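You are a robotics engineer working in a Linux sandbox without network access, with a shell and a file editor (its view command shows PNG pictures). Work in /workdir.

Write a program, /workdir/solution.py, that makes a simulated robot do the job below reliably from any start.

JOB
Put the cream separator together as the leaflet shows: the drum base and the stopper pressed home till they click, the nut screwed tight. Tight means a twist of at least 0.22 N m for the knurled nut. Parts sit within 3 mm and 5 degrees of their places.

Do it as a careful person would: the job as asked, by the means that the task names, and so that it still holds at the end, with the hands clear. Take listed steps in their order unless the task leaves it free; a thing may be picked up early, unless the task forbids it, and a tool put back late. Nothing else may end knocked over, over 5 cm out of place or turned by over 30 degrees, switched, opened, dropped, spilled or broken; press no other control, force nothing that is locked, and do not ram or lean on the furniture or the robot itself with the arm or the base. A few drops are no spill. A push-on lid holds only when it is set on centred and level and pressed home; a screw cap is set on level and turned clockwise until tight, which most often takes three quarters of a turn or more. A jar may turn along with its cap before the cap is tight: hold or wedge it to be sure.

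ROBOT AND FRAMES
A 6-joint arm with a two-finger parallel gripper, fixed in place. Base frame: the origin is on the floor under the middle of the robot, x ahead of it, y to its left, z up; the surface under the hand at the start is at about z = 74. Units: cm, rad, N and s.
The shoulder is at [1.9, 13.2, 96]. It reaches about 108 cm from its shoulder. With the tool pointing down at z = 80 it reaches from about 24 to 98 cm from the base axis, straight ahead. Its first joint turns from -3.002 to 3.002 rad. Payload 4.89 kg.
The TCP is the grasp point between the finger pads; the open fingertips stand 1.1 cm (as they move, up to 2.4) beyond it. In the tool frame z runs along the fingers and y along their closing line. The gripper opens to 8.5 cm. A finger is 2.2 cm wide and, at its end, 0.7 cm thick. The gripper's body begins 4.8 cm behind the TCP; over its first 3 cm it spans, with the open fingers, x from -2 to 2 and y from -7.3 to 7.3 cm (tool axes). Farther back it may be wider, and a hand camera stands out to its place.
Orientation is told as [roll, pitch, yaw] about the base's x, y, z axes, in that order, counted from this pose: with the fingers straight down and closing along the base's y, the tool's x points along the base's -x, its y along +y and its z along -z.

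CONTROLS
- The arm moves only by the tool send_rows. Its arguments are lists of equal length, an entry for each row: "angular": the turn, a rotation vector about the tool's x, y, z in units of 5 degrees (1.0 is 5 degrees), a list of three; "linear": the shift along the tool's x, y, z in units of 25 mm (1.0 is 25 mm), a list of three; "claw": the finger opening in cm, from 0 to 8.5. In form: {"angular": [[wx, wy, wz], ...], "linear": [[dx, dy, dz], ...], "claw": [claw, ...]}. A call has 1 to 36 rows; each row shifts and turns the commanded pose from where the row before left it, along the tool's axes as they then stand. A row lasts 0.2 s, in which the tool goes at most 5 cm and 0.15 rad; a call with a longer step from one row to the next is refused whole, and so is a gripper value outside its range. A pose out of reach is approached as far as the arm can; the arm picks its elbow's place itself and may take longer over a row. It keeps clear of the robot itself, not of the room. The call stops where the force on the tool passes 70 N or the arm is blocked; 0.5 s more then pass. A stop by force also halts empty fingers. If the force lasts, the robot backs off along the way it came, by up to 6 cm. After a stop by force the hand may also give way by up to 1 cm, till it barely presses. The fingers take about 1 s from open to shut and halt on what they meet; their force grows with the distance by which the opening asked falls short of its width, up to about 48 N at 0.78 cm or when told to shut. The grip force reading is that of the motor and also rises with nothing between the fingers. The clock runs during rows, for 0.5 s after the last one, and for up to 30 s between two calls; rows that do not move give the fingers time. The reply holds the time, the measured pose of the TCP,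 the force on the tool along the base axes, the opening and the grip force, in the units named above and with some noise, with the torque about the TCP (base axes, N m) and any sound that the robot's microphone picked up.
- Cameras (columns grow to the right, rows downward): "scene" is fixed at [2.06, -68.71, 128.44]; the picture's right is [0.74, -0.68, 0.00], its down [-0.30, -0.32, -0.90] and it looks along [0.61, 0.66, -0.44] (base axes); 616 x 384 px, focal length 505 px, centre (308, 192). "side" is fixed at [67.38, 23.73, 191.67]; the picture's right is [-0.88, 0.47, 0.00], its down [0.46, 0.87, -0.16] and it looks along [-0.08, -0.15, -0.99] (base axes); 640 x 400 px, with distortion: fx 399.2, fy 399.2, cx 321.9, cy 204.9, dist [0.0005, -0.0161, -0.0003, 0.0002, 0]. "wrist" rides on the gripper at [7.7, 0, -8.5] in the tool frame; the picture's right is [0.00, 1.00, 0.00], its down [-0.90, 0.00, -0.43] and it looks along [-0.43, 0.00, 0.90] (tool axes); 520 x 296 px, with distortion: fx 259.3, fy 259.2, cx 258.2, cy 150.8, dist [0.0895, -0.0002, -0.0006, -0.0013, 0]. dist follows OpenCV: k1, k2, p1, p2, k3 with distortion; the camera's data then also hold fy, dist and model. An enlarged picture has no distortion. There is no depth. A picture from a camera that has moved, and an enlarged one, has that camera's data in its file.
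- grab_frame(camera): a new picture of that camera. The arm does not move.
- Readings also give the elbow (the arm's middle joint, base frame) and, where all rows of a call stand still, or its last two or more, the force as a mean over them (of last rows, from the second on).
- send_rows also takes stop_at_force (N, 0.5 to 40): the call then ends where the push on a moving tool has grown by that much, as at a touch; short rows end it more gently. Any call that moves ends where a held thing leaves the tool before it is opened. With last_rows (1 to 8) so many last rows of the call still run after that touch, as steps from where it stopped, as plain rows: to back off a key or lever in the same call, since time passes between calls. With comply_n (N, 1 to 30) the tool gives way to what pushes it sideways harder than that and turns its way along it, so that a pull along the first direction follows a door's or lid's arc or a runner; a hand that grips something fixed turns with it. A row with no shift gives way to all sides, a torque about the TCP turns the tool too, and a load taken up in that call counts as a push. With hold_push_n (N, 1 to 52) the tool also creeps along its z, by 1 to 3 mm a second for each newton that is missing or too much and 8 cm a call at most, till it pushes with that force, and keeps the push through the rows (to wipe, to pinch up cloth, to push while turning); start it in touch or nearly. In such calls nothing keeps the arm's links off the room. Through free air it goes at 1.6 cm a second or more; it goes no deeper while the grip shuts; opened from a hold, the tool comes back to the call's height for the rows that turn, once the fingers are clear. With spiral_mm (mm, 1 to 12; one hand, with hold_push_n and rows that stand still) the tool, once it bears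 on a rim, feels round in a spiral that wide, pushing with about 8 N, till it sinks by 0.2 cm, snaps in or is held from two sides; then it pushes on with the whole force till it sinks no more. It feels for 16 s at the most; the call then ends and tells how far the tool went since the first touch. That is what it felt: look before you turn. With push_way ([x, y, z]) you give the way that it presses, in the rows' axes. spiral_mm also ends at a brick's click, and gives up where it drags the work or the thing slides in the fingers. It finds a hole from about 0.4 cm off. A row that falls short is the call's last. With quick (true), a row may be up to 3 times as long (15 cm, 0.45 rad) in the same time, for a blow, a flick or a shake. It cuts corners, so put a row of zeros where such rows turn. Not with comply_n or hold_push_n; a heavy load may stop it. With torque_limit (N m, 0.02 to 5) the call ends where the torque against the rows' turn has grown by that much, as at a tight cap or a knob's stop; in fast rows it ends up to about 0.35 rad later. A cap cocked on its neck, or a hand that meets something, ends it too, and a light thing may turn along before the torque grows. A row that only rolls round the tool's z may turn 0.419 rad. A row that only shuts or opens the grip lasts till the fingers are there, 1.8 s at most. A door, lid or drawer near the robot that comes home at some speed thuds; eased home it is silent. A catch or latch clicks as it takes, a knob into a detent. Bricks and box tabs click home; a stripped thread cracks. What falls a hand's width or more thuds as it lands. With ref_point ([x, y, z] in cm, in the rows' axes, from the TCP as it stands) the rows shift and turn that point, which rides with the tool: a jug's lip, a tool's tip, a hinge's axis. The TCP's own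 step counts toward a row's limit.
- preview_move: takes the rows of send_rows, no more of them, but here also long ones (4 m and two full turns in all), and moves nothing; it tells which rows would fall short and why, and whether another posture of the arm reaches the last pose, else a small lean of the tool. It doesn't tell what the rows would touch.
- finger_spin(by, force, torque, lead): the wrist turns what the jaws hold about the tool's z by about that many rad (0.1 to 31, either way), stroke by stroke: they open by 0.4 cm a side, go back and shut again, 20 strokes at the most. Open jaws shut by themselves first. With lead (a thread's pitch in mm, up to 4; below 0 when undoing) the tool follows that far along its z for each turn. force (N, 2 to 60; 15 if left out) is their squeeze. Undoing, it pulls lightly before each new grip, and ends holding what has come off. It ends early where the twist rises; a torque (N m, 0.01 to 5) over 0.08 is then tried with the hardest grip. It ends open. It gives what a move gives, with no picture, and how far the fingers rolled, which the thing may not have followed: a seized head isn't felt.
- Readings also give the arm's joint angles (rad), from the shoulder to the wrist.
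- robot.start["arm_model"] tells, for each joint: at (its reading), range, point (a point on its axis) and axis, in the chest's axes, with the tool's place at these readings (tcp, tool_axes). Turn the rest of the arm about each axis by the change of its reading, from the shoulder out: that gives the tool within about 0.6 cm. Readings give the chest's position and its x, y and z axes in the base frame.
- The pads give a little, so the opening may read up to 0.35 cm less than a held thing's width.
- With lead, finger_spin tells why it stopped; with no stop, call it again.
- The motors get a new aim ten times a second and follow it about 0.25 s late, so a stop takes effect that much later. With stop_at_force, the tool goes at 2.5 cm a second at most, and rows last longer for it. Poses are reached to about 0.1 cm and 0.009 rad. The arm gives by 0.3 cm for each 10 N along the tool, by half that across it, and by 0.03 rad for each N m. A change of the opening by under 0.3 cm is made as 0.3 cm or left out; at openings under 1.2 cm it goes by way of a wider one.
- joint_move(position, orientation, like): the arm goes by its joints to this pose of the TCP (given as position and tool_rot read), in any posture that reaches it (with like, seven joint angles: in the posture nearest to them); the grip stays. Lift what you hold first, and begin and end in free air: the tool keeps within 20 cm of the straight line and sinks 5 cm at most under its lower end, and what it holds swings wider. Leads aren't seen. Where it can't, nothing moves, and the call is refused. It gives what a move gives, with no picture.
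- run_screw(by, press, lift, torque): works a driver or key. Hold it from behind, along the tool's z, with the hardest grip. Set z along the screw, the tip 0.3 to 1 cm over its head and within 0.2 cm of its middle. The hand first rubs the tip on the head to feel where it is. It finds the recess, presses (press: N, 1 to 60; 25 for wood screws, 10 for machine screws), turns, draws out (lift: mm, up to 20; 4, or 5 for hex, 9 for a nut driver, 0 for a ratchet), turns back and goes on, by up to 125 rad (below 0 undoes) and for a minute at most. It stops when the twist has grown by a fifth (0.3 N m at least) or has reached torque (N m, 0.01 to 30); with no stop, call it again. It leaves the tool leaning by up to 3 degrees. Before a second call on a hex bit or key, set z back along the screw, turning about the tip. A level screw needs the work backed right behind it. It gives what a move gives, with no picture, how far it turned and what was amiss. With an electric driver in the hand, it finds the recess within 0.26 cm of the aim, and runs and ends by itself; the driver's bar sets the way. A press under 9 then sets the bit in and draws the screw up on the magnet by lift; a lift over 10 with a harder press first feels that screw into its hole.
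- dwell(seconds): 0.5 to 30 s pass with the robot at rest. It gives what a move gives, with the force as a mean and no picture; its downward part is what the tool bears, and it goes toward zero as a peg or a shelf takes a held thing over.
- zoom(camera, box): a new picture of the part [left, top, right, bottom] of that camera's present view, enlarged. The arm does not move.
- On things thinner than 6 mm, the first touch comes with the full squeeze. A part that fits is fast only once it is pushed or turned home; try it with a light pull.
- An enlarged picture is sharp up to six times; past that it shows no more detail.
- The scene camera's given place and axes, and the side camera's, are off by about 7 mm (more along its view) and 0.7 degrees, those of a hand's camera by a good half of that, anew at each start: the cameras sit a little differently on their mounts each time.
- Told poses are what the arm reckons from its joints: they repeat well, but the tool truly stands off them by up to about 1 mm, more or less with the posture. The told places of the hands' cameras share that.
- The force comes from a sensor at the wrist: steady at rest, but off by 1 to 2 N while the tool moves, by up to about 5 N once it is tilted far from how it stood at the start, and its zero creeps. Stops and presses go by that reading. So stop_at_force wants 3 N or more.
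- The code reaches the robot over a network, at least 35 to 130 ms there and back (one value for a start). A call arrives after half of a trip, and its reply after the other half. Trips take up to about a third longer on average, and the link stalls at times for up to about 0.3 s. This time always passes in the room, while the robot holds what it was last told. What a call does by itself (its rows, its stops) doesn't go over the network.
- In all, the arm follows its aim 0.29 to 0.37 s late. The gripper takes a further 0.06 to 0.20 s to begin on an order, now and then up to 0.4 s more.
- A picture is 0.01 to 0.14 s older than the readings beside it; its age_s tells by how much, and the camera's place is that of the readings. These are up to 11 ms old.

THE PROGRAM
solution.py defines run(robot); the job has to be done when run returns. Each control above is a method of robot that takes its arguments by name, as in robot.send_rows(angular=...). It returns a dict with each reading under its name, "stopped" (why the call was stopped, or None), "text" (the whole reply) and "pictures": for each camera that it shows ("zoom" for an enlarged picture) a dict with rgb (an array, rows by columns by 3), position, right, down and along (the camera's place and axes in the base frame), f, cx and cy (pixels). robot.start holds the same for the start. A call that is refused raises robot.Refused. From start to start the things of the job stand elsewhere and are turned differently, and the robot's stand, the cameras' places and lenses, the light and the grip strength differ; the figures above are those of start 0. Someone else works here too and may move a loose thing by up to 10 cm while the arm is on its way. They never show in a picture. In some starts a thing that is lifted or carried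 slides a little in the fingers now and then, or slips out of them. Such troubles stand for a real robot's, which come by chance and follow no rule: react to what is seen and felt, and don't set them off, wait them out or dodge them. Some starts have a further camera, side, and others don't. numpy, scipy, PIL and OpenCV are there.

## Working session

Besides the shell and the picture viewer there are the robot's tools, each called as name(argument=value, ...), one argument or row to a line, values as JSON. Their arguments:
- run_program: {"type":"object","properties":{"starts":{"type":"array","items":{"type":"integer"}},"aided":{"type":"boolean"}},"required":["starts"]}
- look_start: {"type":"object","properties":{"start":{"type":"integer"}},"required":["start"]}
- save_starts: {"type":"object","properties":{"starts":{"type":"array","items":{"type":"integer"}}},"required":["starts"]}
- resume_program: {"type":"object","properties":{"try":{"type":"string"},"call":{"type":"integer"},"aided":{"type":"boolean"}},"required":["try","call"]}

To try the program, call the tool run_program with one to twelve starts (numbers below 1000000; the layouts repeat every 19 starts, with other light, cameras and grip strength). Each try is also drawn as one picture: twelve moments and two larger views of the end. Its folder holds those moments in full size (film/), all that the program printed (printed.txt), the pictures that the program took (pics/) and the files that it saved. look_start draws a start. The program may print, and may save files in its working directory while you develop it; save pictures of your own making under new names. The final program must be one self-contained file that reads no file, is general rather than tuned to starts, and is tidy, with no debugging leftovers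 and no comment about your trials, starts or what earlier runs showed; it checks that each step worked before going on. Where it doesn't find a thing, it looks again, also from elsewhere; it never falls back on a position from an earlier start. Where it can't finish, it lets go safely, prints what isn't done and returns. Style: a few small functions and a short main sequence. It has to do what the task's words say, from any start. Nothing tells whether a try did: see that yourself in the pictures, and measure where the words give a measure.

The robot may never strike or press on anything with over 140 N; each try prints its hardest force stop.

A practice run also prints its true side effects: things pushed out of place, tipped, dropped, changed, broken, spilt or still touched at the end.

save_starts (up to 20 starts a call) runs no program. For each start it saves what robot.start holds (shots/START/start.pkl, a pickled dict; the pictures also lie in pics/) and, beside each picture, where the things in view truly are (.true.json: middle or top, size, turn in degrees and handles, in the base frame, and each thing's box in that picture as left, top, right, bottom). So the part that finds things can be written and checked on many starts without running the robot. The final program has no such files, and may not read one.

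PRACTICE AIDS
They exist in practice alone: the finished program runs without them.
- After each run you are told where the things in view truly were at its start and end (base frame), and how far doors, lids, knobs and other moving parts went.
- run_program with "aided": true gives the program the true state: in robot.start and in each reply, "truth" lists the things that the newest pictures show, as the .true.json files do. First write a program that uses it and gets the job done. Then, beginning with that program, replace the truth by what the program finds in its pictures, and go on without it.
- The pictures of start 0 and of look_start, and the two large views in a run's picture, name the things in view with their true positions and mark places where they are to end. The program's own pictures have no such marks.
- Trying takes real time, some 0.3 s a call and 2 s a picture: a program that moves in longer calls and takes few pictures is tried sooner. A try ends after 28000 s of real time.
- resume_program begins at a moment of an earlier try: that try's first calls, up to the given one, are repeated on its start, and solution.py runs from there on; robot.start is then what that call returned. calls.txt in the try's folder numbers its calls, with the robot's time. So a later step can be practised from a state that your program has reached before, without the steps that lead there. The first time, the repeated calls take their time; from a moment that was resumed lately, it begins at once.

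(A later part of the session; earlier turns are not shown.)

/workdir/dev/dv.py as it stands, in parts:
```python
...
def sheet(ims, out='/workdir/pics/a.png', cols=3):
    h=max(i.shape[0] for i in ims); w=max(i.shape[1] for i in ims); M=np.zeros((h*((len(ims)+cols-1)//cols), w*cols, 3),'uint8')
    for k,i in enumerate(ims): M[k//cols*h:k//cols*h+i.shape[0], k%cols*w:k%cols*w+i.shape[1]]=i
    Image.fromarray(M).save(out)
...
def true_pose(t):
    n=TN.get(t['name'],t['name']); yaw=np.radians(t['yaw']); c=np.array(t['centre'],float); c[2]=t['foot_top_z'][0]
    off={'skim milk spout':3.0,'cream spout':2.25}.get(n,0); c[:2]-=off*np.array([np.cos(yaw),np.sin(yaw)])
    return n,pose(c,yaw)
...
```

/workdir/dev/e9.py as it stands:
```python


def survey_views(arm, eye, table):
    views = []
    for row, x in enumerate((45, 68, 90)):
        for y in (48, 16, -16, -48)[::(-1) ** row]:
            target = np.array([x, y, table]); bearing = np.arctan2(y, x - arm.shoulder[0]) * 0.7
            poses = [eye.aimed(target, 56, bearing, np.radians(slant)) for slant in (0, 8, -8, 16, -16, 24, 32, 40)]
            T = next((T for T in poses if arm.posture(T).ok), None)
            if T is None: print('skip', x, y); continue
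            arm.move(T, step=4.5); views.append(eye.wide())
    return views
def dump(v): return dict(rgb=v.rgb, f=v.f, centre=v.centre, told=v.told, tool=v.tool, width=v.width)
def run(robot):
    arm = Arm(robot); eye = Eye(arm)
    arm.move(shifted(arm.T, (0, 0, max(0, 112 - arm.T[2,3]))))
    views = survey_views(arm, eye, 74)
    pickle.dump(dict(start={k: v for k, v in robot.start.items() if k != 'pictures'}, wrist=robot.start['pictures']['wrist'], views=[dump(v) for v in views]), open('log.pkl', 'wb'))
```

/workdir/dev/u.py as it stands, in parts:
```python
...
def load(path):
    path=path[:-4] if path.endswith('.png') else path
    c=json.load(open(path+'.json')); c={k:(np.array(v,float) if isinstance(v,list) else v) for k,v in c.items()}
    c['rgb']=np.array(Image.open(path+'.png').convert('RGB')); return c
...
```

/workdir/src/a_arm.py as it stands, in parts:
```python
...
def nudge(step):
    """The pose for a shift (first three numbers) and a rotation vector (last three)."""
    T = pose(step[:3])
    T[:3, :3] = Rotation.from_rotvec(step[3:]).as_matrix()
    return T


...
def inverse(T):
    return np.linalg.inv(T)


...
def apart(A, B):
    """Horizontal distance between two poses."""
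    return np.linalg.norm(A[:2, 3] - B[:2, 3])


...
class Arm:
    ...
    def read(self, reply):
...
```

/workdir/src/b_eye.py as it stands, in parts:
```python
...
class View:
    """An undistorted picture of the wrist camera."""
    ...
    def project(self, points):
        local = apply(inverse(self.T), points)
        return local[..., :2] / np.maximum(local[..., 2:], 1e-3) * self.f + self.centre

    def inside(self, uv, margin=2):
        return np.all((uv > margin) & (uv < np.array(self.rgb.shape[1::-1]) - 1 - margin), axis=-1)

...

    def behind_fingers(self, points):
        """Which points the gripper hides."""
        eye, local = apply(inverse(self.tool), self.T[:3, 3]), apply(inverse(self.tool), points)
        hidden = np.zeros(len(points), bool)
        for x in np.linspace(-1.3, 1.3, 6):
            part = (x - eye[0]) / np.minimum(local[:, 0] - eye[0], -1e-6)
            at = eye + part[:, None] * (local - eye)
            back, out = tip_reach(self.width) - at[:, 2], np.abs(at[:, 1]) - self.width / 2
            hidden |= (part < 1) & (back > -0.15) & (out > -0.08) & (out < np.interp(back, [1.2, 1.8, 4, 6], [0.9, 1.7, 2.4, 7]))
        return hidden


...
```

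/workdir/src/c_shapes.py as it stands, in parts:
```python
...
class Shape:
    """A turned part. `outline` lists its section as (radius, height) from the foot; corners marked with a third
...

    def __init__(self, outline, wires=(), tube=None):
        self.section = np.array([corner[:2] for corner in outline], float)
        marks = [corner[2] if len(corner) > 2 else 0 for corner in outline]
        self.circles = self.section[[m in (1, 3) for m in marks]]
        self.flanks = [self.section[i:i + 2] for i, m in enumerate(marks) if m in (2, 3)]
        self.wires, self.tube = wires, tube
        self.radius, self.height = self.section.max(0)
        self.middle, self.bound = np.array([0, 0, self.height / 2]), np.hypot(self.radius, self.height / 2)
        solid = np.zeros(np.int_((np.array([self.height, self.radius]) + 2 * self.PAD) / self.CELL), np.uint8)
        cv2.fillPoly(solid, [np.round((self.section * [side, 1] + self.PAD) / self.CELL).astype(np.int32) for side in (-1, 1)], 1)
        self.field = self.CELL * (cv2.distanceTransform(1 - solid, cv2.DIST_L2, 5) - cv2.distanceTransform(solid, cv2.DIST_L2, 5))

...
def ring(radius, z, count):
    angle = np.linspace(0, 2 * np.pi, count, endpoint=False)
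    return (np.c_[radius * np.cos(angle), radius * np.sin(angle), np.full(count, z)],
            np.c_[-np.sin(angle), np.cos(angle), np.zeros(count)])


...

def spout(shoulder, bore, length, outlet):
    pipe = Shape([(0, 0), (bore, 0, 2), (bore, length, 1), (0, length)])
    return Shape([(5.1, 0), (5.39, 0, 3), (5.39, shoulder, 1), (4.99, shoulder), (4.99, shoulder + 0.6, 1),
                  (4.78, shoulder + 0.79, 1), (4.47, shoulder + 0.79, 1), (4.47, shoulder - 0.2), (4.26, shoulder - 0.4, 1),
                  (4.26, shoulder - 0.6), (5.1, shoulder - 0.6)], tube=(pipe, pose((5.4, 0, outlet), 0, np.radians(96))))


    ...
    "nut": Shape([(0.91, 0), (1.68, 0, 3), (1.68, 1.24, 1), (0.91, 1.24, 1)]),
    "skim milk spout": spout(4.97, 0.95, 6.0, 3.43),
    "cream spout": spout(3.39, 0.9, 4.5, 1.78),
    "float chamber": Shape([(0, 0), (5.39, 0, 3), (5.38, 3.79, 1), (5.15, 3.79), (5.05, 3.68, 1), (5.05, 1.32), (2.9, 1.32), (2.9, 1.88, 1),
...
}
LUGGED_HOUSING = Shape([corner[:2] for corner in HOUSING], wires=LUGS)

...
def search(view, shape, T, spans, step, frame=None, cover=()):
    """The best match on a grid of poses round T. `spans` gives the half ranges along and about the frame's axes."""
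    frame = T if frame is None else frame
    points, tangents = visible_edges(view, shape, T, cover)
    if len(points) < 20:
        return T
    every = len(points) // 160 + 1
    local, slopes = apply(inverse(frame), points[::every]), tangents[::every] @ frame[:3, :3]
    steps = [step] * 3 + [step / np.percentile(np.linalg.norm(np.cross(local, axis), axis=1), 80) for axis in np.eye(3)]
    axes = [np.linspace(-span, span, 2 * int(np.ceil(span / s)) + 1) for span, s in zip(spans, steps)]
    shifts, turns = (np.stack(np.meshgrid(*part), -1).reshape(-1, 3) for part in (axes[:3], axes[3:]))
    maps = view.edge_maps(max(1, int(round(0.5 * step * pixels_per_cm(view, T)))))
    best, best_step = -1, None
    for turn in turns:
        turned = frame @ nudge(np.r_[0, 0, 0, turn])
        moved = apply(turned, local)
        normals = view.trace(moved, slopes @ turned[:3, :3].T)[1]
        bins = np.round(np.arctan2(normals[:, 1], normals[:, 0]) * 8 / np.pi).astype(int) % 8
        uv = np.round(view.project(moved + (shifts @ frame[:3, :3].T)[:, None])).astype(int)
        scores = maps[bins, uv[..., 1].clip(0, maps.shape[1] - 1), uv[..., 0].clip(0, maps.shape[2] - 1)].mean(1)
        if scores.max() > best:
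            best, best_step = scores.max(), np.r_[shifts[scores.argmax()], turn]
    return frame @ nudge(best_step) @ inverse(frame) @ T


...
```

run_program(
  starts=[0,1,2,3,4,5,6,8,12,17],
)

```text
start 0: the program ran to its end; ended at 32 s after 25 calls; force stops 0; side effects: none; picture: runs/019_start0/film.png
truly, at the start (base frame, cm): sealing ring middle [59.7, 40.6, 75.9], turned -94.0 degrees; cone disc middle [40.4, 47.1, 77.1], turned -91.0 degrees; cone disc middle [40.2, 38.6, 77.1], turned -91.0 degrees; cone disc middle [40.0, 30.1, 77.1], turned -91.0 degrees; cone disc middle [39.9, 21.6, 77.1], turned -91.0 degrees; cone disc middle [48.9, 46.9, 77.1], turned -91.0 degrees; cone disc middle [48.7, 38.4, 77.1], turned -91.0 degrees; cone disc middle [48.5, 29.9, 77.1], turned -91.0 degrees; top disc middle [48.4, 21.4, 77.5], turned -91.0 degrees; drum hood middle [69.4, 23.4, 77.0], turned -169.0 degrees; skim milk spout middle [43.9, -10.1, 76.9], turned 91.0 degrees; cream spout middle [49.0, -28.0, 76.1], turned 180.0 degrees; float chamber middle [68.1, -1.3, 75.9], turned -83.0 degrees; yellow float middle [67.5, 15.0, 74.8], turned 91.0 degrees; milk bowl middle [76.3, -30.3, 77.5], turned -106.0 degrees; drum base middle [58.7, 15.6, 77.9], turned 100.0 degrees
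truly, at the end (base frame, cm): sealing ring middle [59.7, 40.6, 75.9], turned -94.0 degrees; cone disc middle [40.4, 47.1, 77.1], turned -91.0 degrees; cone disc middle [40.2, 38.6, 77.1], turned -91.0 degrees; cone disc middle [40.0, 30.1, 77.1], turned -91.0 degrees; cone disc middle [39.9, 21.6, 77.1], turned -91.0 degrees; cone disc middle [48.9, 46.9, 77.1], turned -91.0 degrees; cone disc middle [48.7, 38.4, 77.1], turned -91.0 degrees; cone disc middle [48.5, 29.9, 77.1], turned -91.0 degrees; top disc middle [48.4, 21.4, 77.5], turned -91.0 degrees; drum hood middle [69.4, 23.4, 77.0], turned -169.0 degrees; skim milk spout middle [43.9, -10.1, 76.9], turned 91.0 degrees; cream spout middle [49.0, -28.0, 76.1], turned 180.0 degrees; float chamber middle [68.1, -1.3, 75.9], turned -83.0 degrees; yellow float middle [67.5, 15.0, 74.8], turned 91.0 degrees; milk bowl middle [76.3, -30.3, 77.5], turned -106.0 degrees; drum base middle [58.7, 15.6, 77.9], turned 100.0 degrees

start 1: the program ran to its end; ended at 31 s after 25 calls; force stops 0; side effects: none; picture: runs/019_start1/film.png
truly, at the start (base frame, cm): sealing ring middle [59.1, 39.1, 75.9], turned -85.0 degrees; cone disc middle [40.1, 48.4, 77.1], turned -91.0 degrees; cone disc middle [40.0, 39.9, 77.1], turned -91.0 degrees; cone disc middle [39.9, 31.4, 77.1], turned -91.0 degrees; cone disc middle [39.9, 22.9, 77.1], turned -91.0 degrees; cone disc middle [48.6, 48.3, 77.1], turned -91.0 degrees; cone disc middle [48.5, 39.8, 77.1], turned -91.0 degrees; cone disc middle [48.4, 31.3, 77.1], turned -91.0 degrees; top disc middle [48.4, 22.8, 77.5], turned -91.0 degrees; drum hood middle [61.0, 28.3, 77.0], turned -79.0 degrees; skim milk spout middle [47.4, -12.1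, 76.9], turned -172.0 degrees; cream spout middle [48.5, -30.3, 76.1], turned -91.0 degrees; float chamber middle [64.8, -17.1, 75.9], turned 0.0 degrees; yellow float middle [38.3, 14.3, 74.8], turned 97.0 degrees; milk bowl middle [66.5, -37.4, 77.5], turned 74.0 degrees; drum base middle [63.5, 17.1, 77.9], turned -124.0 degrees
truly, at the end (base frame, cm): sealing ring middle [59.1, 39.1, 75.9], turned -85.0 degrees; cone disc middle [40.1, 48.4, 77.1], turned -91.0 degrees; cone disc middle [40.0, 39.9, 77.1], turned -91.0 degrees; cone disc middle [39.9, 31.4, 77.1], turned -91.0 degrees; cone disc middle [39.9, 22.9, 77.1], turned -91.0 degrees; cone disc middle [48.6, 48.3, 77.1], turned -91.0 degrees; cone disc middle [48.5, 39.8, 77.1], turned -91.0 degrees; cone disc middle [48.4, 31.3, 77.1], turned -91.0 degrees; top disc middle [48.4, 22.8, 77.5], turned -91.0 degrees; drum hood middle [61.0, 28.3, 77.0], turned -79.0 degrees; skim milk spout middle [47.4, -12.1, 76.9], turned -172.0 degrees; cream spout middle [48.5, -30.3, 76.1], turned -91.0 degrees; float chamber middle [64.8, -17.1, 75.9], turned 0.0 degrees; yellow float middle [38.3, 14.3, 74.8], turned 97.0 degrees; milk bowl middle [66.5, -37.4, 77.5], turned 74.0 degrees; drum base middle [63.5, 17.1, 77.9], turned -124.0 degrees

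start 2: the program ran to its end; ended at 34 s after 25 calls; force stops 0; side effects: none; picture: runs/019_start2/film.png
truly, at the start (base frame, cm): sealing ring middle [60.7, 22.4, 75.9], turned -88.0 degrees; cone disc middle [41.5, 29.5, 77.1], turned -97.0 degrees; cone disc middle [40.5, 21.0, 77.1], turned -97.0 degrees; cone disc middle [39.5, 12.6, 77.1], turned -97.0 degrees; cone disc middle [38.5, 4.2, 77.1], turned -97.0 degrees; cone disc middle [49.9, 28.5, 77.1], turned -97.0 degrees; cone disc middle [48.9, 20.0, 77.1], turned -97.0 degrees; cone disc middle [47.9, 11.6, 77.1], turned -97.0 degrees; top disc middle [46.9, 3.1, 77.5], turned -97.0 degrees; drum hood middle [65.5, -17.0, 77.0], turned 125.0 degrees; skim milk spout middle [39.1, -14.1, 76.9], turned 131.0 degrees; cream spout middle [44.9, -39.1, 76.1], turned 4.0 degrees; float chamber middle [61.1, -30.1, 75.9], turned 10.0 degrees; yellow float middle [78.7, -23.0, 74.8], turned 49.0 degrees; milk bowl middle [67.4, -48.5, 77.5], turned -25.0 degrees; drum base middle [61.7, 7.3, 77.9], turned -85.0 degrees
truly, at the end (base frame, cm): sealing ring middle [60.7, 22.4, 75.9], turned -88.0 degrees; cone disc middle [41.5, 29.5, 77.1], turned -97.0 degrees; cone disc middle [40.5, 21.0, 77.1], turned -97.0 degrees; cone disc middle [39.5, 12.6, 77.1], turned -97.0 degrees; cone disc middle [38.5, 4.2, 77.1], turned -97.0 degrees; cone disc middle [49.9, 28.5, 77.1], turned -97.0 degrees; cone disc middle [48.9, 20.0, 77.1], turned -97.0 degrees; cone disc middle [47.9, 11.6, 77.1], turned -97.0 degrees; top disc middle [46.9, 3.1, 77.5], turned -97.0 degrees; drum hood middle [65.5, -17.0, 77.0], turned 125.0 degrees; skim milk spout middle [39.1, -14.1, 76.9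], turned 131.0 degrees; cream spout middle [44.9, -39.1, 76.1], turned 4.0 degrees; float chamber middle [61.1, -30.1, 75.9], turned 10.0 degrees; yellow float middle [78.7, -23.0, 74.8], turned 49.0 degrees; milk bowl middle [67.4, -48.5, 77.5], turned -25.0 degrees; drum base middle [61.7, 7.3, 77.9], turned -85.0 degrees

start 3: the program ran to its end; ended at 33 s after 25 calls; force stops 0; side effects: none; picture: runs/019_start3/film.png
truly, at the start (base frame, cm): sealing ring middle [65.4, 31.4, 75.9], turned -95.0 degrees; cone disc middle [44.5, 37.6, 77.1], turned -88.0 degrees; cone disc middle [44.8, 29.1, 77.1], turned -88.0 degrees; cone disc middle [45.1, 20.6, 77.1], turned -88.0 degrees; cone disc middle [45.3, 12.1, 77.1], turned -88.0 degrees; cone disc middle [53.0, 37.9, 77.1], turned -88.0 degrees; cone disc middle [53.3, 29.4, 77.1], turned -88.0 degrees; cone disc middle [53.5, 20.9, 77.1], turned -88.0 degrees; top disc middle [53.8, 12.4, 77.5], turned -88.0 degrees; drum hood middle [65.4, 18.8, 77.0], turned -72.0 degrees; skim milk spout middle [42.0, -11.6, 76.9], turned 103.0 degrees; cream spout middle [47.1, -35.3, 76.1], turned -29.0 degrees; float chamber middle [64.2, -22.8, 75.9], turned -82.0 degrees; yellow float middle [85.4, -7.8, 74.8], turned 165.0 degrees; milk bowl middle [69.9, -41.2, 77.5], turned 81.0 degrees; drum base middle [65.4, 7.2, 77.9], turned 69.0 degrees
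truly, at the end (base frame, cm): sealing ring middle [65.4, 31.4, 75.9], turned -95.0 degrees; cone disc middle [44.5, 37.6, 77.1], turned -88.0 degrees; cone disc middle [44.8, 29.1, 77.1], turned -88.0 degrees; cone disc middle [45.1, 20.6, 77.1], turned -88.0 degrees; cone disc middle [45.3, 12.1, 77.1], turned -88.0 degrees; cone disc middle [53.0, 37.9, 77.1], turned -88.0 degrees; cone disc middle [53.3, 29.4, 77.1], turned -88.0 degrees; cone disc middle [53.5, 20.9, 77.1], turned -88.0 degrees; top disc middle [53.8, 12.4, 77.5], turned -88.0 degrees; drum hood middle [65.4, 18.8, 77.0], turned -72.0 degrees; skim milk spout middle [42.0, -11.6, 76.9], turned 103.0 degrees; cream spout middle [47.1, -35.3, 76.1], turned -29.0 degrees; float chamber middle [64.2, -22.8, 75.9], turned -82.0 degrees; yellow float middle [85.4, -7.8, 74.8], turned 165.0 degrees; milk bowl middle [69.9, -41.2, 77.5], turned 81.0 degrees; drum base middle [65.4, 7.2, 77.9], turned 69.0 degrees

start 4: the program ran to its end; ended at 34 s after 25 calls; force stops 0; side effects: none; picture: runs/019_start4/film.png
truly, at the start (base frame, cm): sealing ring middle [75.2, 29.2, 75.9], turned -108.0 degrees; cone disc middle [54.3, 33.2, 77.1], turned -88.0 degrees; cone disc middle [54.6, 24.7, 77.1], turned -88.0 degrees; cone disc middle [54.8, 16.2, 77.1], turned -88.0 degrees; cone disc middle [55.1, 7.7, 77.1], turned -88.0 degrees; cone disc middle [62.8, 33.4, 77.1], turned -88.0 degrees; cone disc middle [63.1, 24.9, 77.1], turned -88.0 degrees; cone disc middle [63.3, 16.4, 77.1], turned -88.0 degrees; top disc middle [63.6, 8.0, 77.5], turned -88.0 degrees; drum hood middle [85.4, 12.6, 77.0], turned -94.0 degrees; skim milk spout middle [58.7, -9.7, 76.9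], turned 58.0 degrees; cream spout middle [56.3, -43.7, 76.1], turned -29.0 degrees; float chamber middle [79.5, -25.0, 75.9], turned -59.0 degrees; yellow float middle [82.9, -7.5, 74.8], turned -116.0 degrees; milk bowl middle [79.8, -49.9, 77.5], turned 121.0 degrees; drum base middle [80.2, 1.7, 77.9], turned -97.0 degrees
truly, at the end (base frame, cm): sealing ring middle [75.2, 29.2, 75.9], turned -108.0 degrees; cone disc middle [54.3, 33.2, 77.1], turned -88.0 degrees; cone disc middle [54.6, 24.7, 77.1], turned -88.0 degrees; cone disc middle [54.8, 16.2, 77.1], turned -88.0 degrees; cone disc middle [55.1, 7.7, 77.1], turned -88.0 degrees; cone disc middle [62.8, 33.4, 77.1], turned -88.0 degrees; cone disc middle [63.1, 24.9, 77.1], turned -88.0 degrees; cone disc middle [63.3, 16.4, 77.1], turned -88.0 degrees; top disc middle [63.6, 8.0, 77.5], turned -88.0 degrees; drum hood middle [85.4, 12.6, 77.0], turned -94.0 degrees; skim milk spout middle [58.7, -9.7, 76.9], turned 58.0 degrees; cream spout middle [56.3, -43.7, 76.1], turned -29.0 degrees; float chamber middle [79.5, -25.0, 75.9], turned -59.0 degrees; yellow float middle [82.9, -7.5, 74.8], turned -116.0 degrees; milk bowl middle [79.8, -49.9, 77.5], turned 121.0 degrees; drum base middle [80.2, 1.7, 77.9], turned -97.0 degrees

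start 5: the program ran to its end; ended at 34 s after 25 calls; force stops 0; side effects: none; picture: runs/019_start5/film.png
truly, at the start (base frame, cm): sealing ring middle [67.6, 32.0, 75.9], turned -72.0 degrees; cone disc middle [46.0, 38.8, 77.1], turned -94.0 degrees; cone disc middle [45.4, 30.3, 77.1], turned -94.0 degrees; cone disc middle [44.8, 21.8, 77.1], turned -94.0 degrees; cone disc middle [44.3, 13.3, 77.1], turned -94.0 degrees; cone disc middle [54.4, 38.2, 77.1], turned -94.0 degrees; cone disc middle [53.9, 29.8, 77.1], turned -94.0 degrees; cone disc middle [53.3, 21.3, 77.1], turned -94.0 degrees; top disc middle [52.8, 12.8, 77.5], turned -94.0 degrees; drum hood middle [68.2, 19.6, 77.0], turned -147.0 degrees; skim milk spout middle [50.6, -23.8, 76.9], turned -58.0 degrees; cream spout middle [53.8, -45.9, 76.1], turned 3.0 degrees; float chamber middle [80.3, -18.8, 75.9], turned -66.0 degrees; yellow float middle [71.3, 6.6, 74.8], turned 60.0 degrees; milk bowl middle [79.3, -45.0, 77.5], turned -79.0 degrees; drum base middle [47.7, -1.4, 77.9], turned 106.0 degrees
truly, at the end (base frame, cm): sealing ring middle [67.6, 32.0, 75.9], turned -72.0 degrees; cone disc middle [46.0, 38.8, 77.1], turned -94.0 degrees; cone disc middle [45.4, 30.3, 77.1], turned -94.0 degrees; cone disc middle [44.8, 21.8, 77.1], turned -94.0 degrees; cone disc middle [44.3, 13.3, 77.1], turned -94.0 degrees; cone disc middle [54.4, 38.2, 77.1], turned -94.0 degrees; cone disc middle [53.9, 29.8, 77.1], turned -94.0 degrees; cone disc middle [53.3, 21.3, 77.1], turned -94.0 degrees; top disc middle [52.8, 12.8, 77.5], turned -94.0 degrees; drum hood middle [68.2, 19.6, 77.0], turned -147.0 degrees; skim milk spout middle [50.6, -23.8,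 76.9], turned -58.0 degrees; cream spout middle [53.8, -45.9, 76.1], turned 3.0 degrees; float chamber middle [80.3, -18.8, 75.9], turned -66.0 degrees; yellow float middle [71.3, 6.6, 74.8], turned 60.0 degrees; milk bowl middle [79.3, -45.0, 77.5], turned -79.0 degrees; drum base middle [47.7, -1.4, 77.9], turned 106.0 degrees

start 6: the program ran to its end; ended at 35 s after 25 calls; force stops 0; side effects: none; picture: runs/019_start6/film.png
truly, at the start (base frame, cm): sealing ring middle [68.7, 33.9, 75.9], turned -64.0 degrees; cone disc middle [43.3, 39.6, 77.1], turned -87.0 degrees; cone disc middle [43.7, 31.1, 77.1], turned -87.0 degrees; cone disc middle [44.1, 22.6, 77.1], turned -87.0 degrees; cone disc middle [44.5, 14.1, 77.1], turned -87.0 degrees; cone disc middle [51.8, 40.0, 77.1], turned -87.0 degrees; cone disc middle [52.2, 31.5, 77.1], turned -87.0 degrees; cone disc middle [52.6, 23.0, 77.1], turned -87.0 degrees; top disc middle [53.0, 14.5, 77.5], turned -87.0 degrees; drum hood middle [65.5, 21.9, 77.0], turned -117.0 degrees; skim milk spout middle [47.2, -15.5, 76.9], turned 6.0 degrees; cream spout middle [44.5, -42.6, 76.1], turned -146.0 degrees; float chamber middle [64.6, -20.3, 75.9], turned -95.0 degrees; yellow float middle [81.1, -19.0, 74.8], turned 173.0 degrees; milk bowl middle [68.5, -41.1, 77.5], turned 153.0 degrees; drum base middle [70.5, 10.3, 77.9], turned 169.0 degrees
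truly, at the end (base frame, cm): sealing ring middle [68.7, 33.9, 75.9], turned -64.0 degrees; cone disc middle [43.3, 39.6, 77.1], turned -87.0 degrees; cone disc middle [43.7, 31.1, 77.1], turned -87.0 degrees; cone disc middle [44.1, 22.6, 77.1], turned -87.0 degrees; cone disc middle [44.5, 14.1, 77.1], turned -87.0 degrees; cone disc middle [51.8, 40.0, 77.1], turned -87.0 degrees; cone disc middle [52.2, 31.5, 77.1], turned -87.0 degrees; cone disc middle [52.6, 23.0, 77.1], turned -87.0 degrees; top disc middle [53.0, 14.5, 77.5], turned -87.0 degrees; drum hood middle [65.5, 21.9, 77.0], turned -117.0 degrees; skim milk spout middle [47.2, -15.5, 76.9], turned 6.0 degrees; cream spout middle [44.5, -42.6, 76.1], turned -146.0 degrees; float chamber middle [64.6, -20.3, 75.9], turned -95.0 degrees; yellow float middle [81.1, -19.0, 74.8], turned 173.0 degrees; milk bowl middle [68.5, -41.1, 77.5], turned 153.0 degrees; drum base middle [70.5, 10.3, 77.9], turned 169.0 degrees

start 8: the program ran to its end; ended at 31 s after 25 calls; force stops 0; side effects: none; picture: runs/019_start8/film.png
truly, at the start (base frame, cm): sealing ring middle [77.7, 28.7, 75.9], turned -104.0 degrees; cone disc middle [53.5, 33.6, 77.1], turned -89.0 degrees; cone disc middle [53.7, 25.1, 77.1], turned -89.0 degrees; cone disc middle [53.8, 16.6, 77.1], turned -89.0 degrees; cone disc middle [53.9, 8.1, 77.1], turned -89.0 degrees; cone disc middle [62.0, 33.7, 77.1], turned -89.0 degrees; cone disc middle [62.2, 25.2, 77.1], turned -89.0 degrees; cone disc middle [62.3, 16.7, 77.1], turned -89.0 degrees; top disc middle [62.4, 8.2, 77.5], turned -89.0 degrees; drum hood middle [80.4, 11.1, 77.0], turned -85.0 degrees; skim milk spout middle [58.9, -25.8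, 76.9], turned -170.0 degrees; cream spout middle [64.0, -46.5, 76.1], turned -154.0 degrees; float chamber middle [90.5, -22.6, 75.9], turned -76.0 degrees; yellow float middle [77.9, -21.9, 74.8], turned -169.0 degrees; milk bowl middle [85.3, -48.6, 77.5], turned -70.0 degrees; drum base middle [54.2, -8.5, 77.9], turned -128.0 degrees
truly, at the end (base frame, cm): sealing ring middle [77.7, 28.7, 75.9], turned -104.0 degrees; cone disc middle [53.5, 33.6, 77.1], turned -89.0 degrees; cone disc middle [53.7, 25.1, 77.1], turned -89.0 degrees; cone disc middle [53.8, 16.6, 77.1], turned -89.0 degrees; cone disc middle [53.9, 8.1, 77.1], turned -89.0 degrees; cone disc middle [62.0, 33.7, 77.1], turned -89.0 degrees; cone disc middle [62.2, 25.2, 77.1], turned -89.0 degrees; cone disc middle [62.3, 16.7, 77.1], turned -89.0 degrees; top disc middle [62.4, 8.2, 77.5], turned -89.0 degrees; drum hood middle [80.4, 11.1, 77.0], turned -85.0 degrees; skim milk spout middle [58.9, -25.8, 76.9], turned -170.0 degrees; cream spout middle [64.0, -46.5, 76.1], turned -154.0 degrees; float chamber middle [90.5, -22.6, 75.9], turned -76.0 degrees; yellow float middle [77.9, -21.9, 74.8], turned -169.0 degrees; milk bowl middle [85.3, -48.6, 77.5], turned -70.0 degrees; drum base middle [54.2, -8.5, 77.9], turned -128.0 degrees

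start 12: the program ran to its end; ended at 34 s after 25 calls; force stops 0; side effects: none; picture: runs/019_start12/film.png
truly, at the start (base frame, cm): sealing ring middle [76.2, 28.8, 75.9], turned -79.0 degrees; cone disc middle [52.8, 35.1, 77.1], turned -89.0 degrees; cone disc middle [52.8, 26.6, 77.1], turned -89.0 degrees; cone disc middle [52.9, 18.1, 77.1], turned -89.0 degrees; cone disc middle [53.0, 9.6, 77.1], turned -89.0 degrees; cone disc middle [61.3, 35.2, 77.1], turned -89.0 degrees; cone disc middle [61.3, 26.7, 77.1], turned -89.0 degrees; cone disc middle [61.4, 18.2, 77.1], turned -89.0 degrees; top disc middle [61.5, 9.7, 77.5], turned -89.0 degrees; drum hood middle [98.2, -10.2, 77.0], turned -166.0 degrees; skim milk spout middle [57.2, -29.0, 76.9], turned -50.0 degrees; cream spout middle [57.9, -53.0, 76.1], turned 35.0 degrees; float chamber middle [76.4, -27.4, 75.9], turned -93.0 degrees; yellow float middle [77.1, 0.4, 74.8], turned -122.0 degrees; milk bowl middle [78.7, -43.1, 77.5], turned 0.0 degrees; drum base middle [55.1, -3.3, 77.9], turned -19.0 degrees
truly, at the end (base frame, cm): sealing ring middle [76.2, 28.8, 75.9], turned -79.0 degrees; cone disc middle [52.8, 35.1, 77.1], turned -89.0 degrees; cone disc middle [52.8, 26.6, 77.1], turned -89.0 degrees; cone disc middle [52.9, 18.1, 77.1], turned -89.0 degrees; cone disc middle [53.0, 9.6, 77.1], turned -89.0 degrees; cone disc middle [61.3, 35.2, 77.1], turned -89.0 degrees; cone disc middle [61.3, 26.7, 77.1], turned -89.0 degrees; cone disc middle [61.4, 18.2, 77.1], turned -89.0 degrees; top disc middle [61.5, 9.7, 77.5], turned -89.0 degrees; drum hood middle [98.2, -10.2, 77.0], turned -166.0 degrees; skim milk spout middle [57.2, -29.0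, 76.9], turned -50.0 degrees; cream spout middle [57.9, -53.0, 76.1], turned 35.0 degrees; float chamber middle [76.4, -27.4, 75.9], turned -93.0 degrees; yellow float middle [77.1, 0.4, 74.8], turned -122.0 degrees; milk bowl middle [78.7, -43.1, 77.5], turned 0.0 degrees; drum base middle [55.1, -3.3, 77.9], turned -19.0 degrees

start 17: the program ran to its end; ended at 32 s after 25 calls; force stops 0; side effects: none; picture: runs/019_start17/film.png
truly, at the start (base frame, cm): sealing ring middle [82.0, 26.6, 75.9], turned -82.0 degrees; cone disc middle [58.7, 32.0, 77.1], turned -84.0 degrees; cone disc middle [59.6, 23.5, 77.1], turned -84.0 degrees; cone disc middle [60.5, 15.1, 77.1], turned -84.0 degrees; cone disc middle [61.5, 6.6, 77.1], turned -84.0 degrees; cone disc middle [67.1, 32.9, 77.1], turned -84.0 degrees; cone disc middle [68.1, 24.5, 77.1], turned -84.0 degrees; cone disc middle [69.0, 16.0, 77.1], turned -84.0 degrees; top disc middle [69.9, 7.6, 77.5], turned -84.0 degrees; drum hood middle [82.1, 14.1, 77.0], turned -67.0 degrees; skim milk spout middle [65.7, -29.5, 76.9], turned -42.0 degrees; cream spout middle [69.5, -49.7, 76.1], turned -54.0 degrees; float chamber middle [90.6, -23.9, 75.9], turned 15.0 degrees; yellow float middle [93.2, -7.3, 74.8], turned 154.0 degrees; milk bowl middle [97.8, -48.6, 77.5], turned -65.0 degrees; drum base middle [59.6, -12.8, 77.9], turned 45.0 degrees
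truly, at the end (base frame, cm): sealing ring middle [82.0, 26.6, 75.9], turned -82.0 degrees; cone disc middle [58.7, 32.0, 77.1], turned -84.0 degrees; cone disc middle [59.6, 23.5, 77.1], turned -84.0 degrees; cone disc middle [60.5, 15.1, 77.1], turned -84.0 degrees; cone disc middle [61.5, 6.6, 77.1], turned -84.0 degrees; cone disc middle [67.1, 32.9, 77.1], turned -84.0 degrees; cone disc middle [68.1, 24.5, 77.1], turned -84.0 degrees; cone disc middle [69.0, 16.0, 77.1], turned -84.0 degrees; top disc middle [69.9, 7.6, 77.5], turned -84.0 degrees; drum hood middle [82.1, 14.1, 77.0], turned -67.0 degrees; skim milk spout middle [65.7, -29.5, 76.9], turned -42.0 degrees; cream spout middle [69.5, -49.7, 76.1], turned -54.0 degrees; float chamber middle [90.6, -23.9, 75.9], turned 15.0 degrees; yellow float middle [93.2, -7.3, 74.8], turned 154.0 degrees; milk bowl middle [97.8, -48.6, 77.5], turned -65.0 degrees; drum base middle [59.6, -12.8, 77.9], turned 45.0 degrees
```

```bash
cd /workdir
cat >> dev/dv.py <<'E'
def load_survey(s, run='019'):
    d=pickle.load(open(f'/workdir/runs/{run}_start{s}/log.pkl','rb')); eye=NS(arm=NS(T=None,width=8.5),correction=np.eye(4)); views=[]
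    for v in d['views']:
        eye.arm.T=v['tool']; t=v['told']
        views.append(View(dict(rgb=v['rgb'],f=v['f'],cx=v['centre'][0]+.5,cy=v['centre'][1]+.5,position=t[:3,3],right=t[:3,0],down=t[:3,1],along=t[:3,2]),eye))
    return views, eye
def truth(s):
    out=[]
    for cam in ('side','scene','wrist'):
        try: ts=json.load(open(f'/workdir/shots/{s}/pics/000_{cam}.true.json'))['things']
        except Exception: continue
        for t in ts:
            n,T=true_pose(t)
            if not any(n==m and apart(T,U)<1 for m,U in out): out.append((n,T))
    return out
E
cat > dev/t3.py <<'E'
exec(open('dev/dv.py').read())
v,_=load_survey(3); w,_=load_survey(12)
sheet([cv2.resize(x.rgb,None,fx=.75,fy=.75,interpolation=cv2.INTER_AREA) for x in v+w[4:]],cols=4)
E
python3 dev/t3.py
```

```text
(no output)
```

View /workdir/pics/a.png

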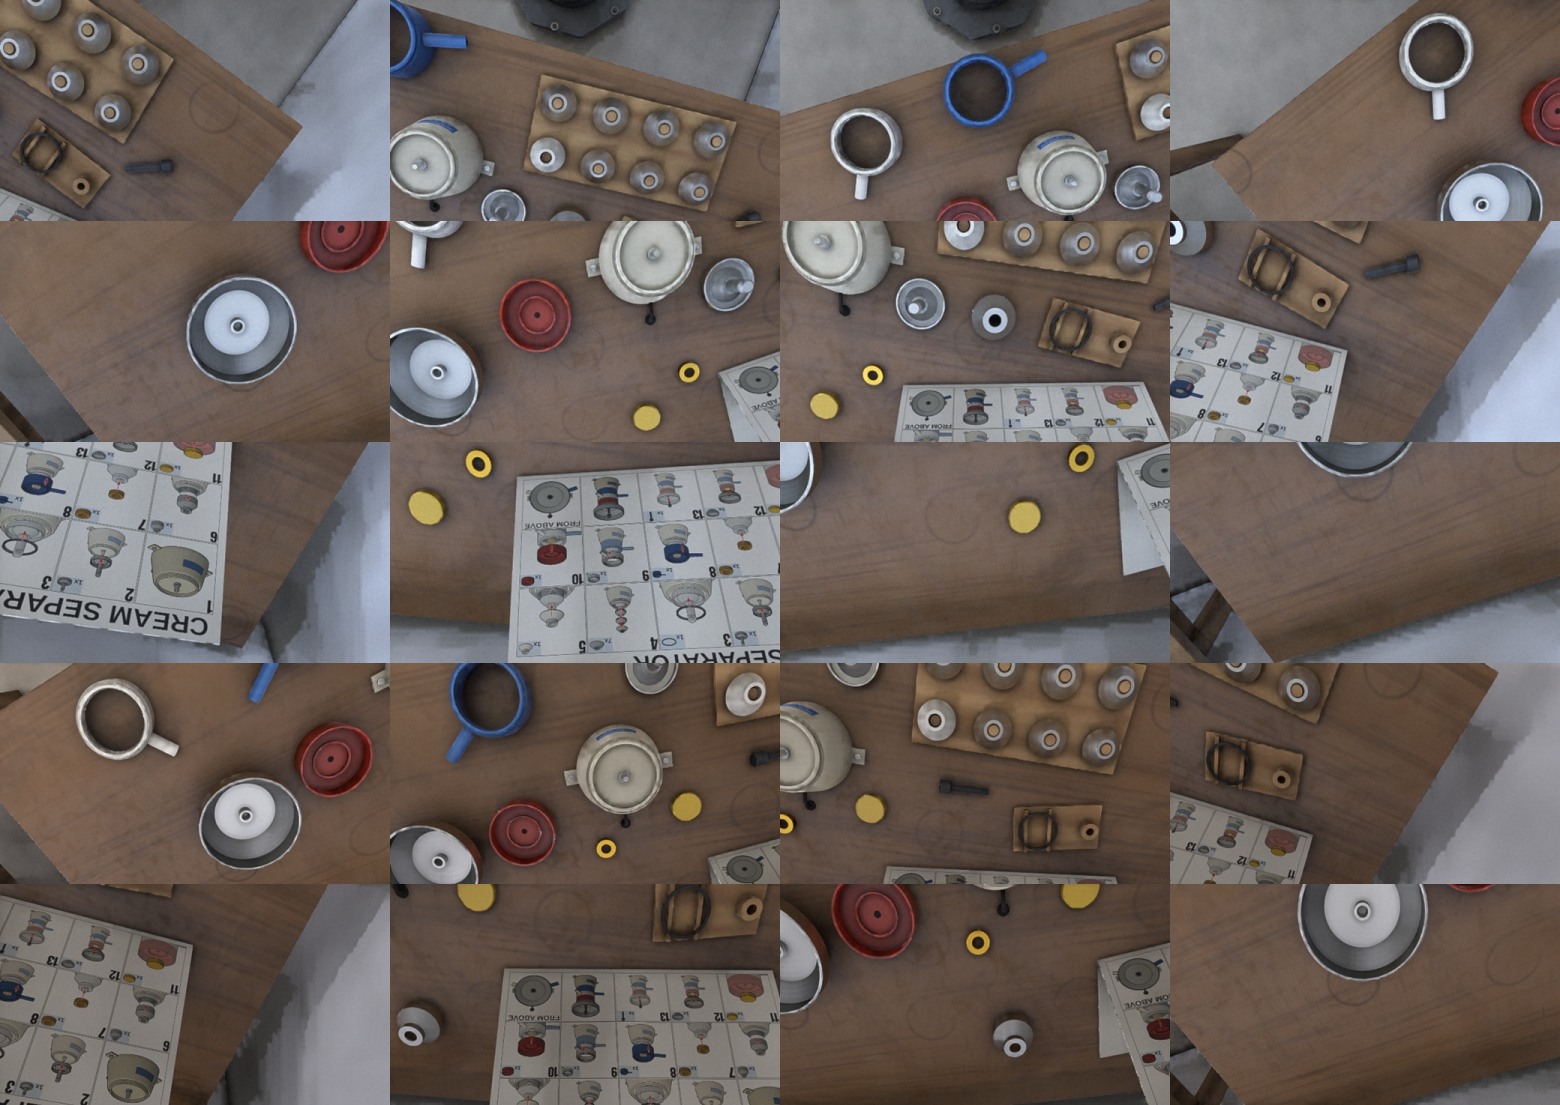

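```bash
cd /workdir && python3 - <<'E'
s=open('src/b_eye.py').read()
s=s.replace('''    def behind_fingers(self, points):''','''    def tint(self, colour):
        """The pixels of a colour, judged against the wood of the table."""
        if colour not in self.cache:
            red, green, blue = np.log(cv2.GaussianBlur(self.rgb.astype(np.float32), (0, 0), 0.7) + 4).transpose(2, 0, 1)
            warm, sunny = red - green, green - blue
            wood = (warm > 0.1) & (warm < 0.45) & (sunny > 0.03) & (sunny < 0.45)
            light = green - np.median(green[wood] if wood.mean() > 0.05 else green)
            self.cache.update(
                blue=(warm < -0.12) & (sunny < -0.2), red=(warm > 0.42) & (sunny < 0.2), yellow=(sunny > 0.45) & (sunny - warm > 0.3),
                pale=(np.abs(warm) < 0.13) & (np.abs(sunny + 0.02) < 0.2) & (light > -0.25), dark=(light < -0.25) & (np.abs(warm + sunny) < 0.45))
        return self.cache[colour]

    def share_of(self, colour, points):
        """The share of the points that show in this colour."""
        uv = self.project(points)
        u, v = np.round(uv[self.inside(uv)]).astype(int).T
        return self.tint(colour)[v, u].sum() / max(len(u), 1)

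    def behind_fingers(self, points):''')
open('src/b_eye.py','w').write(s)
s=open('src/c_shapes.py').read()
s=s.replace('''        self.wires, self.tube = wires, tube
''','''        self.colour, self.wires, self.tube = colour, wires, tube
''').replace('def __init__(self, outline, wires=(), tube=None):','def __init__(self, colour, outline, wires=(), tube=None):')
s=s.replace('''        solid = np.zeros(np.int_(''','''        self.skin = np.concatenate([ring(r, z, int(6 + 3 * r))[0] for a, b in zip(self.section, self.section[1:])
                                    for r, z in np.linspace(a, b, int(np.linalg.norm(b - a) / 0.7) + 3)[1:-1]])
        solid = np.zeros(np.int_(''')
s=s.replace('def spout(shoulder','def spout(colour, shoulder').replace('pipe = Shape([','pipe = Shape(colour, [').replace('return Shape([(5.1, 0)','return Shape(colour, [(5.1, 0)')
for n,c in {'housing':'pale','drum base':'pale','sealing ring':'dark','cone disc':'pale','top disc':'pale','hood':'pale','nut':'yellow','float chamber':'red','float':'yellow','milk bowl':'pale','stopper':'dark'}.items():
    s=s.replace(f'"{n}": Shape(',f'"{n}": Shape("{c}", ')
s=s.replace('spout(4.97','spout("blue", 4.97').replace('spout(3.39','spout("pale", 3.39').replace('LUGGED_HOUSING = Shape(','LUGGED_HOUSING = Shape("pale", ')
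s=s.replace('''    if len(points) < 20:
        return T
''','''    if len(points) < 20:
        return T, 0.0
''').replace('''    return frame @ nudge(best_step) @ inverse(frame) @ T
''','''    return frame @ nudge(best_step) @ inverse(frame) @ T, best
''')
open('src/c_shapes.py','w').write(s)
E
cat > dev/t4.py <<'E'
exec(open('dev/dv.py').read())
COL=dict(blue=(0,80,255),red=(255,0,0),yellow=(255,255,0),pale=(255,255,255),dark=(0,255,0))
ims=[]
for s in (0,1,2,3,4,5,6,8,12,17):
    v,_=load_survey(s)
    for x in (v[1],v[6]):
        im=x.rgb//2
        for c,k in COL.items(): im[x.tint(c)]=k
        ims.append(cv2.resize(im,None,fx=.75,fy=.75,interpolation=cv2.INTER_AREA))
sheet(ims,cols=4)
E
python3 dev/t4.py
```

```text
(no output)
```

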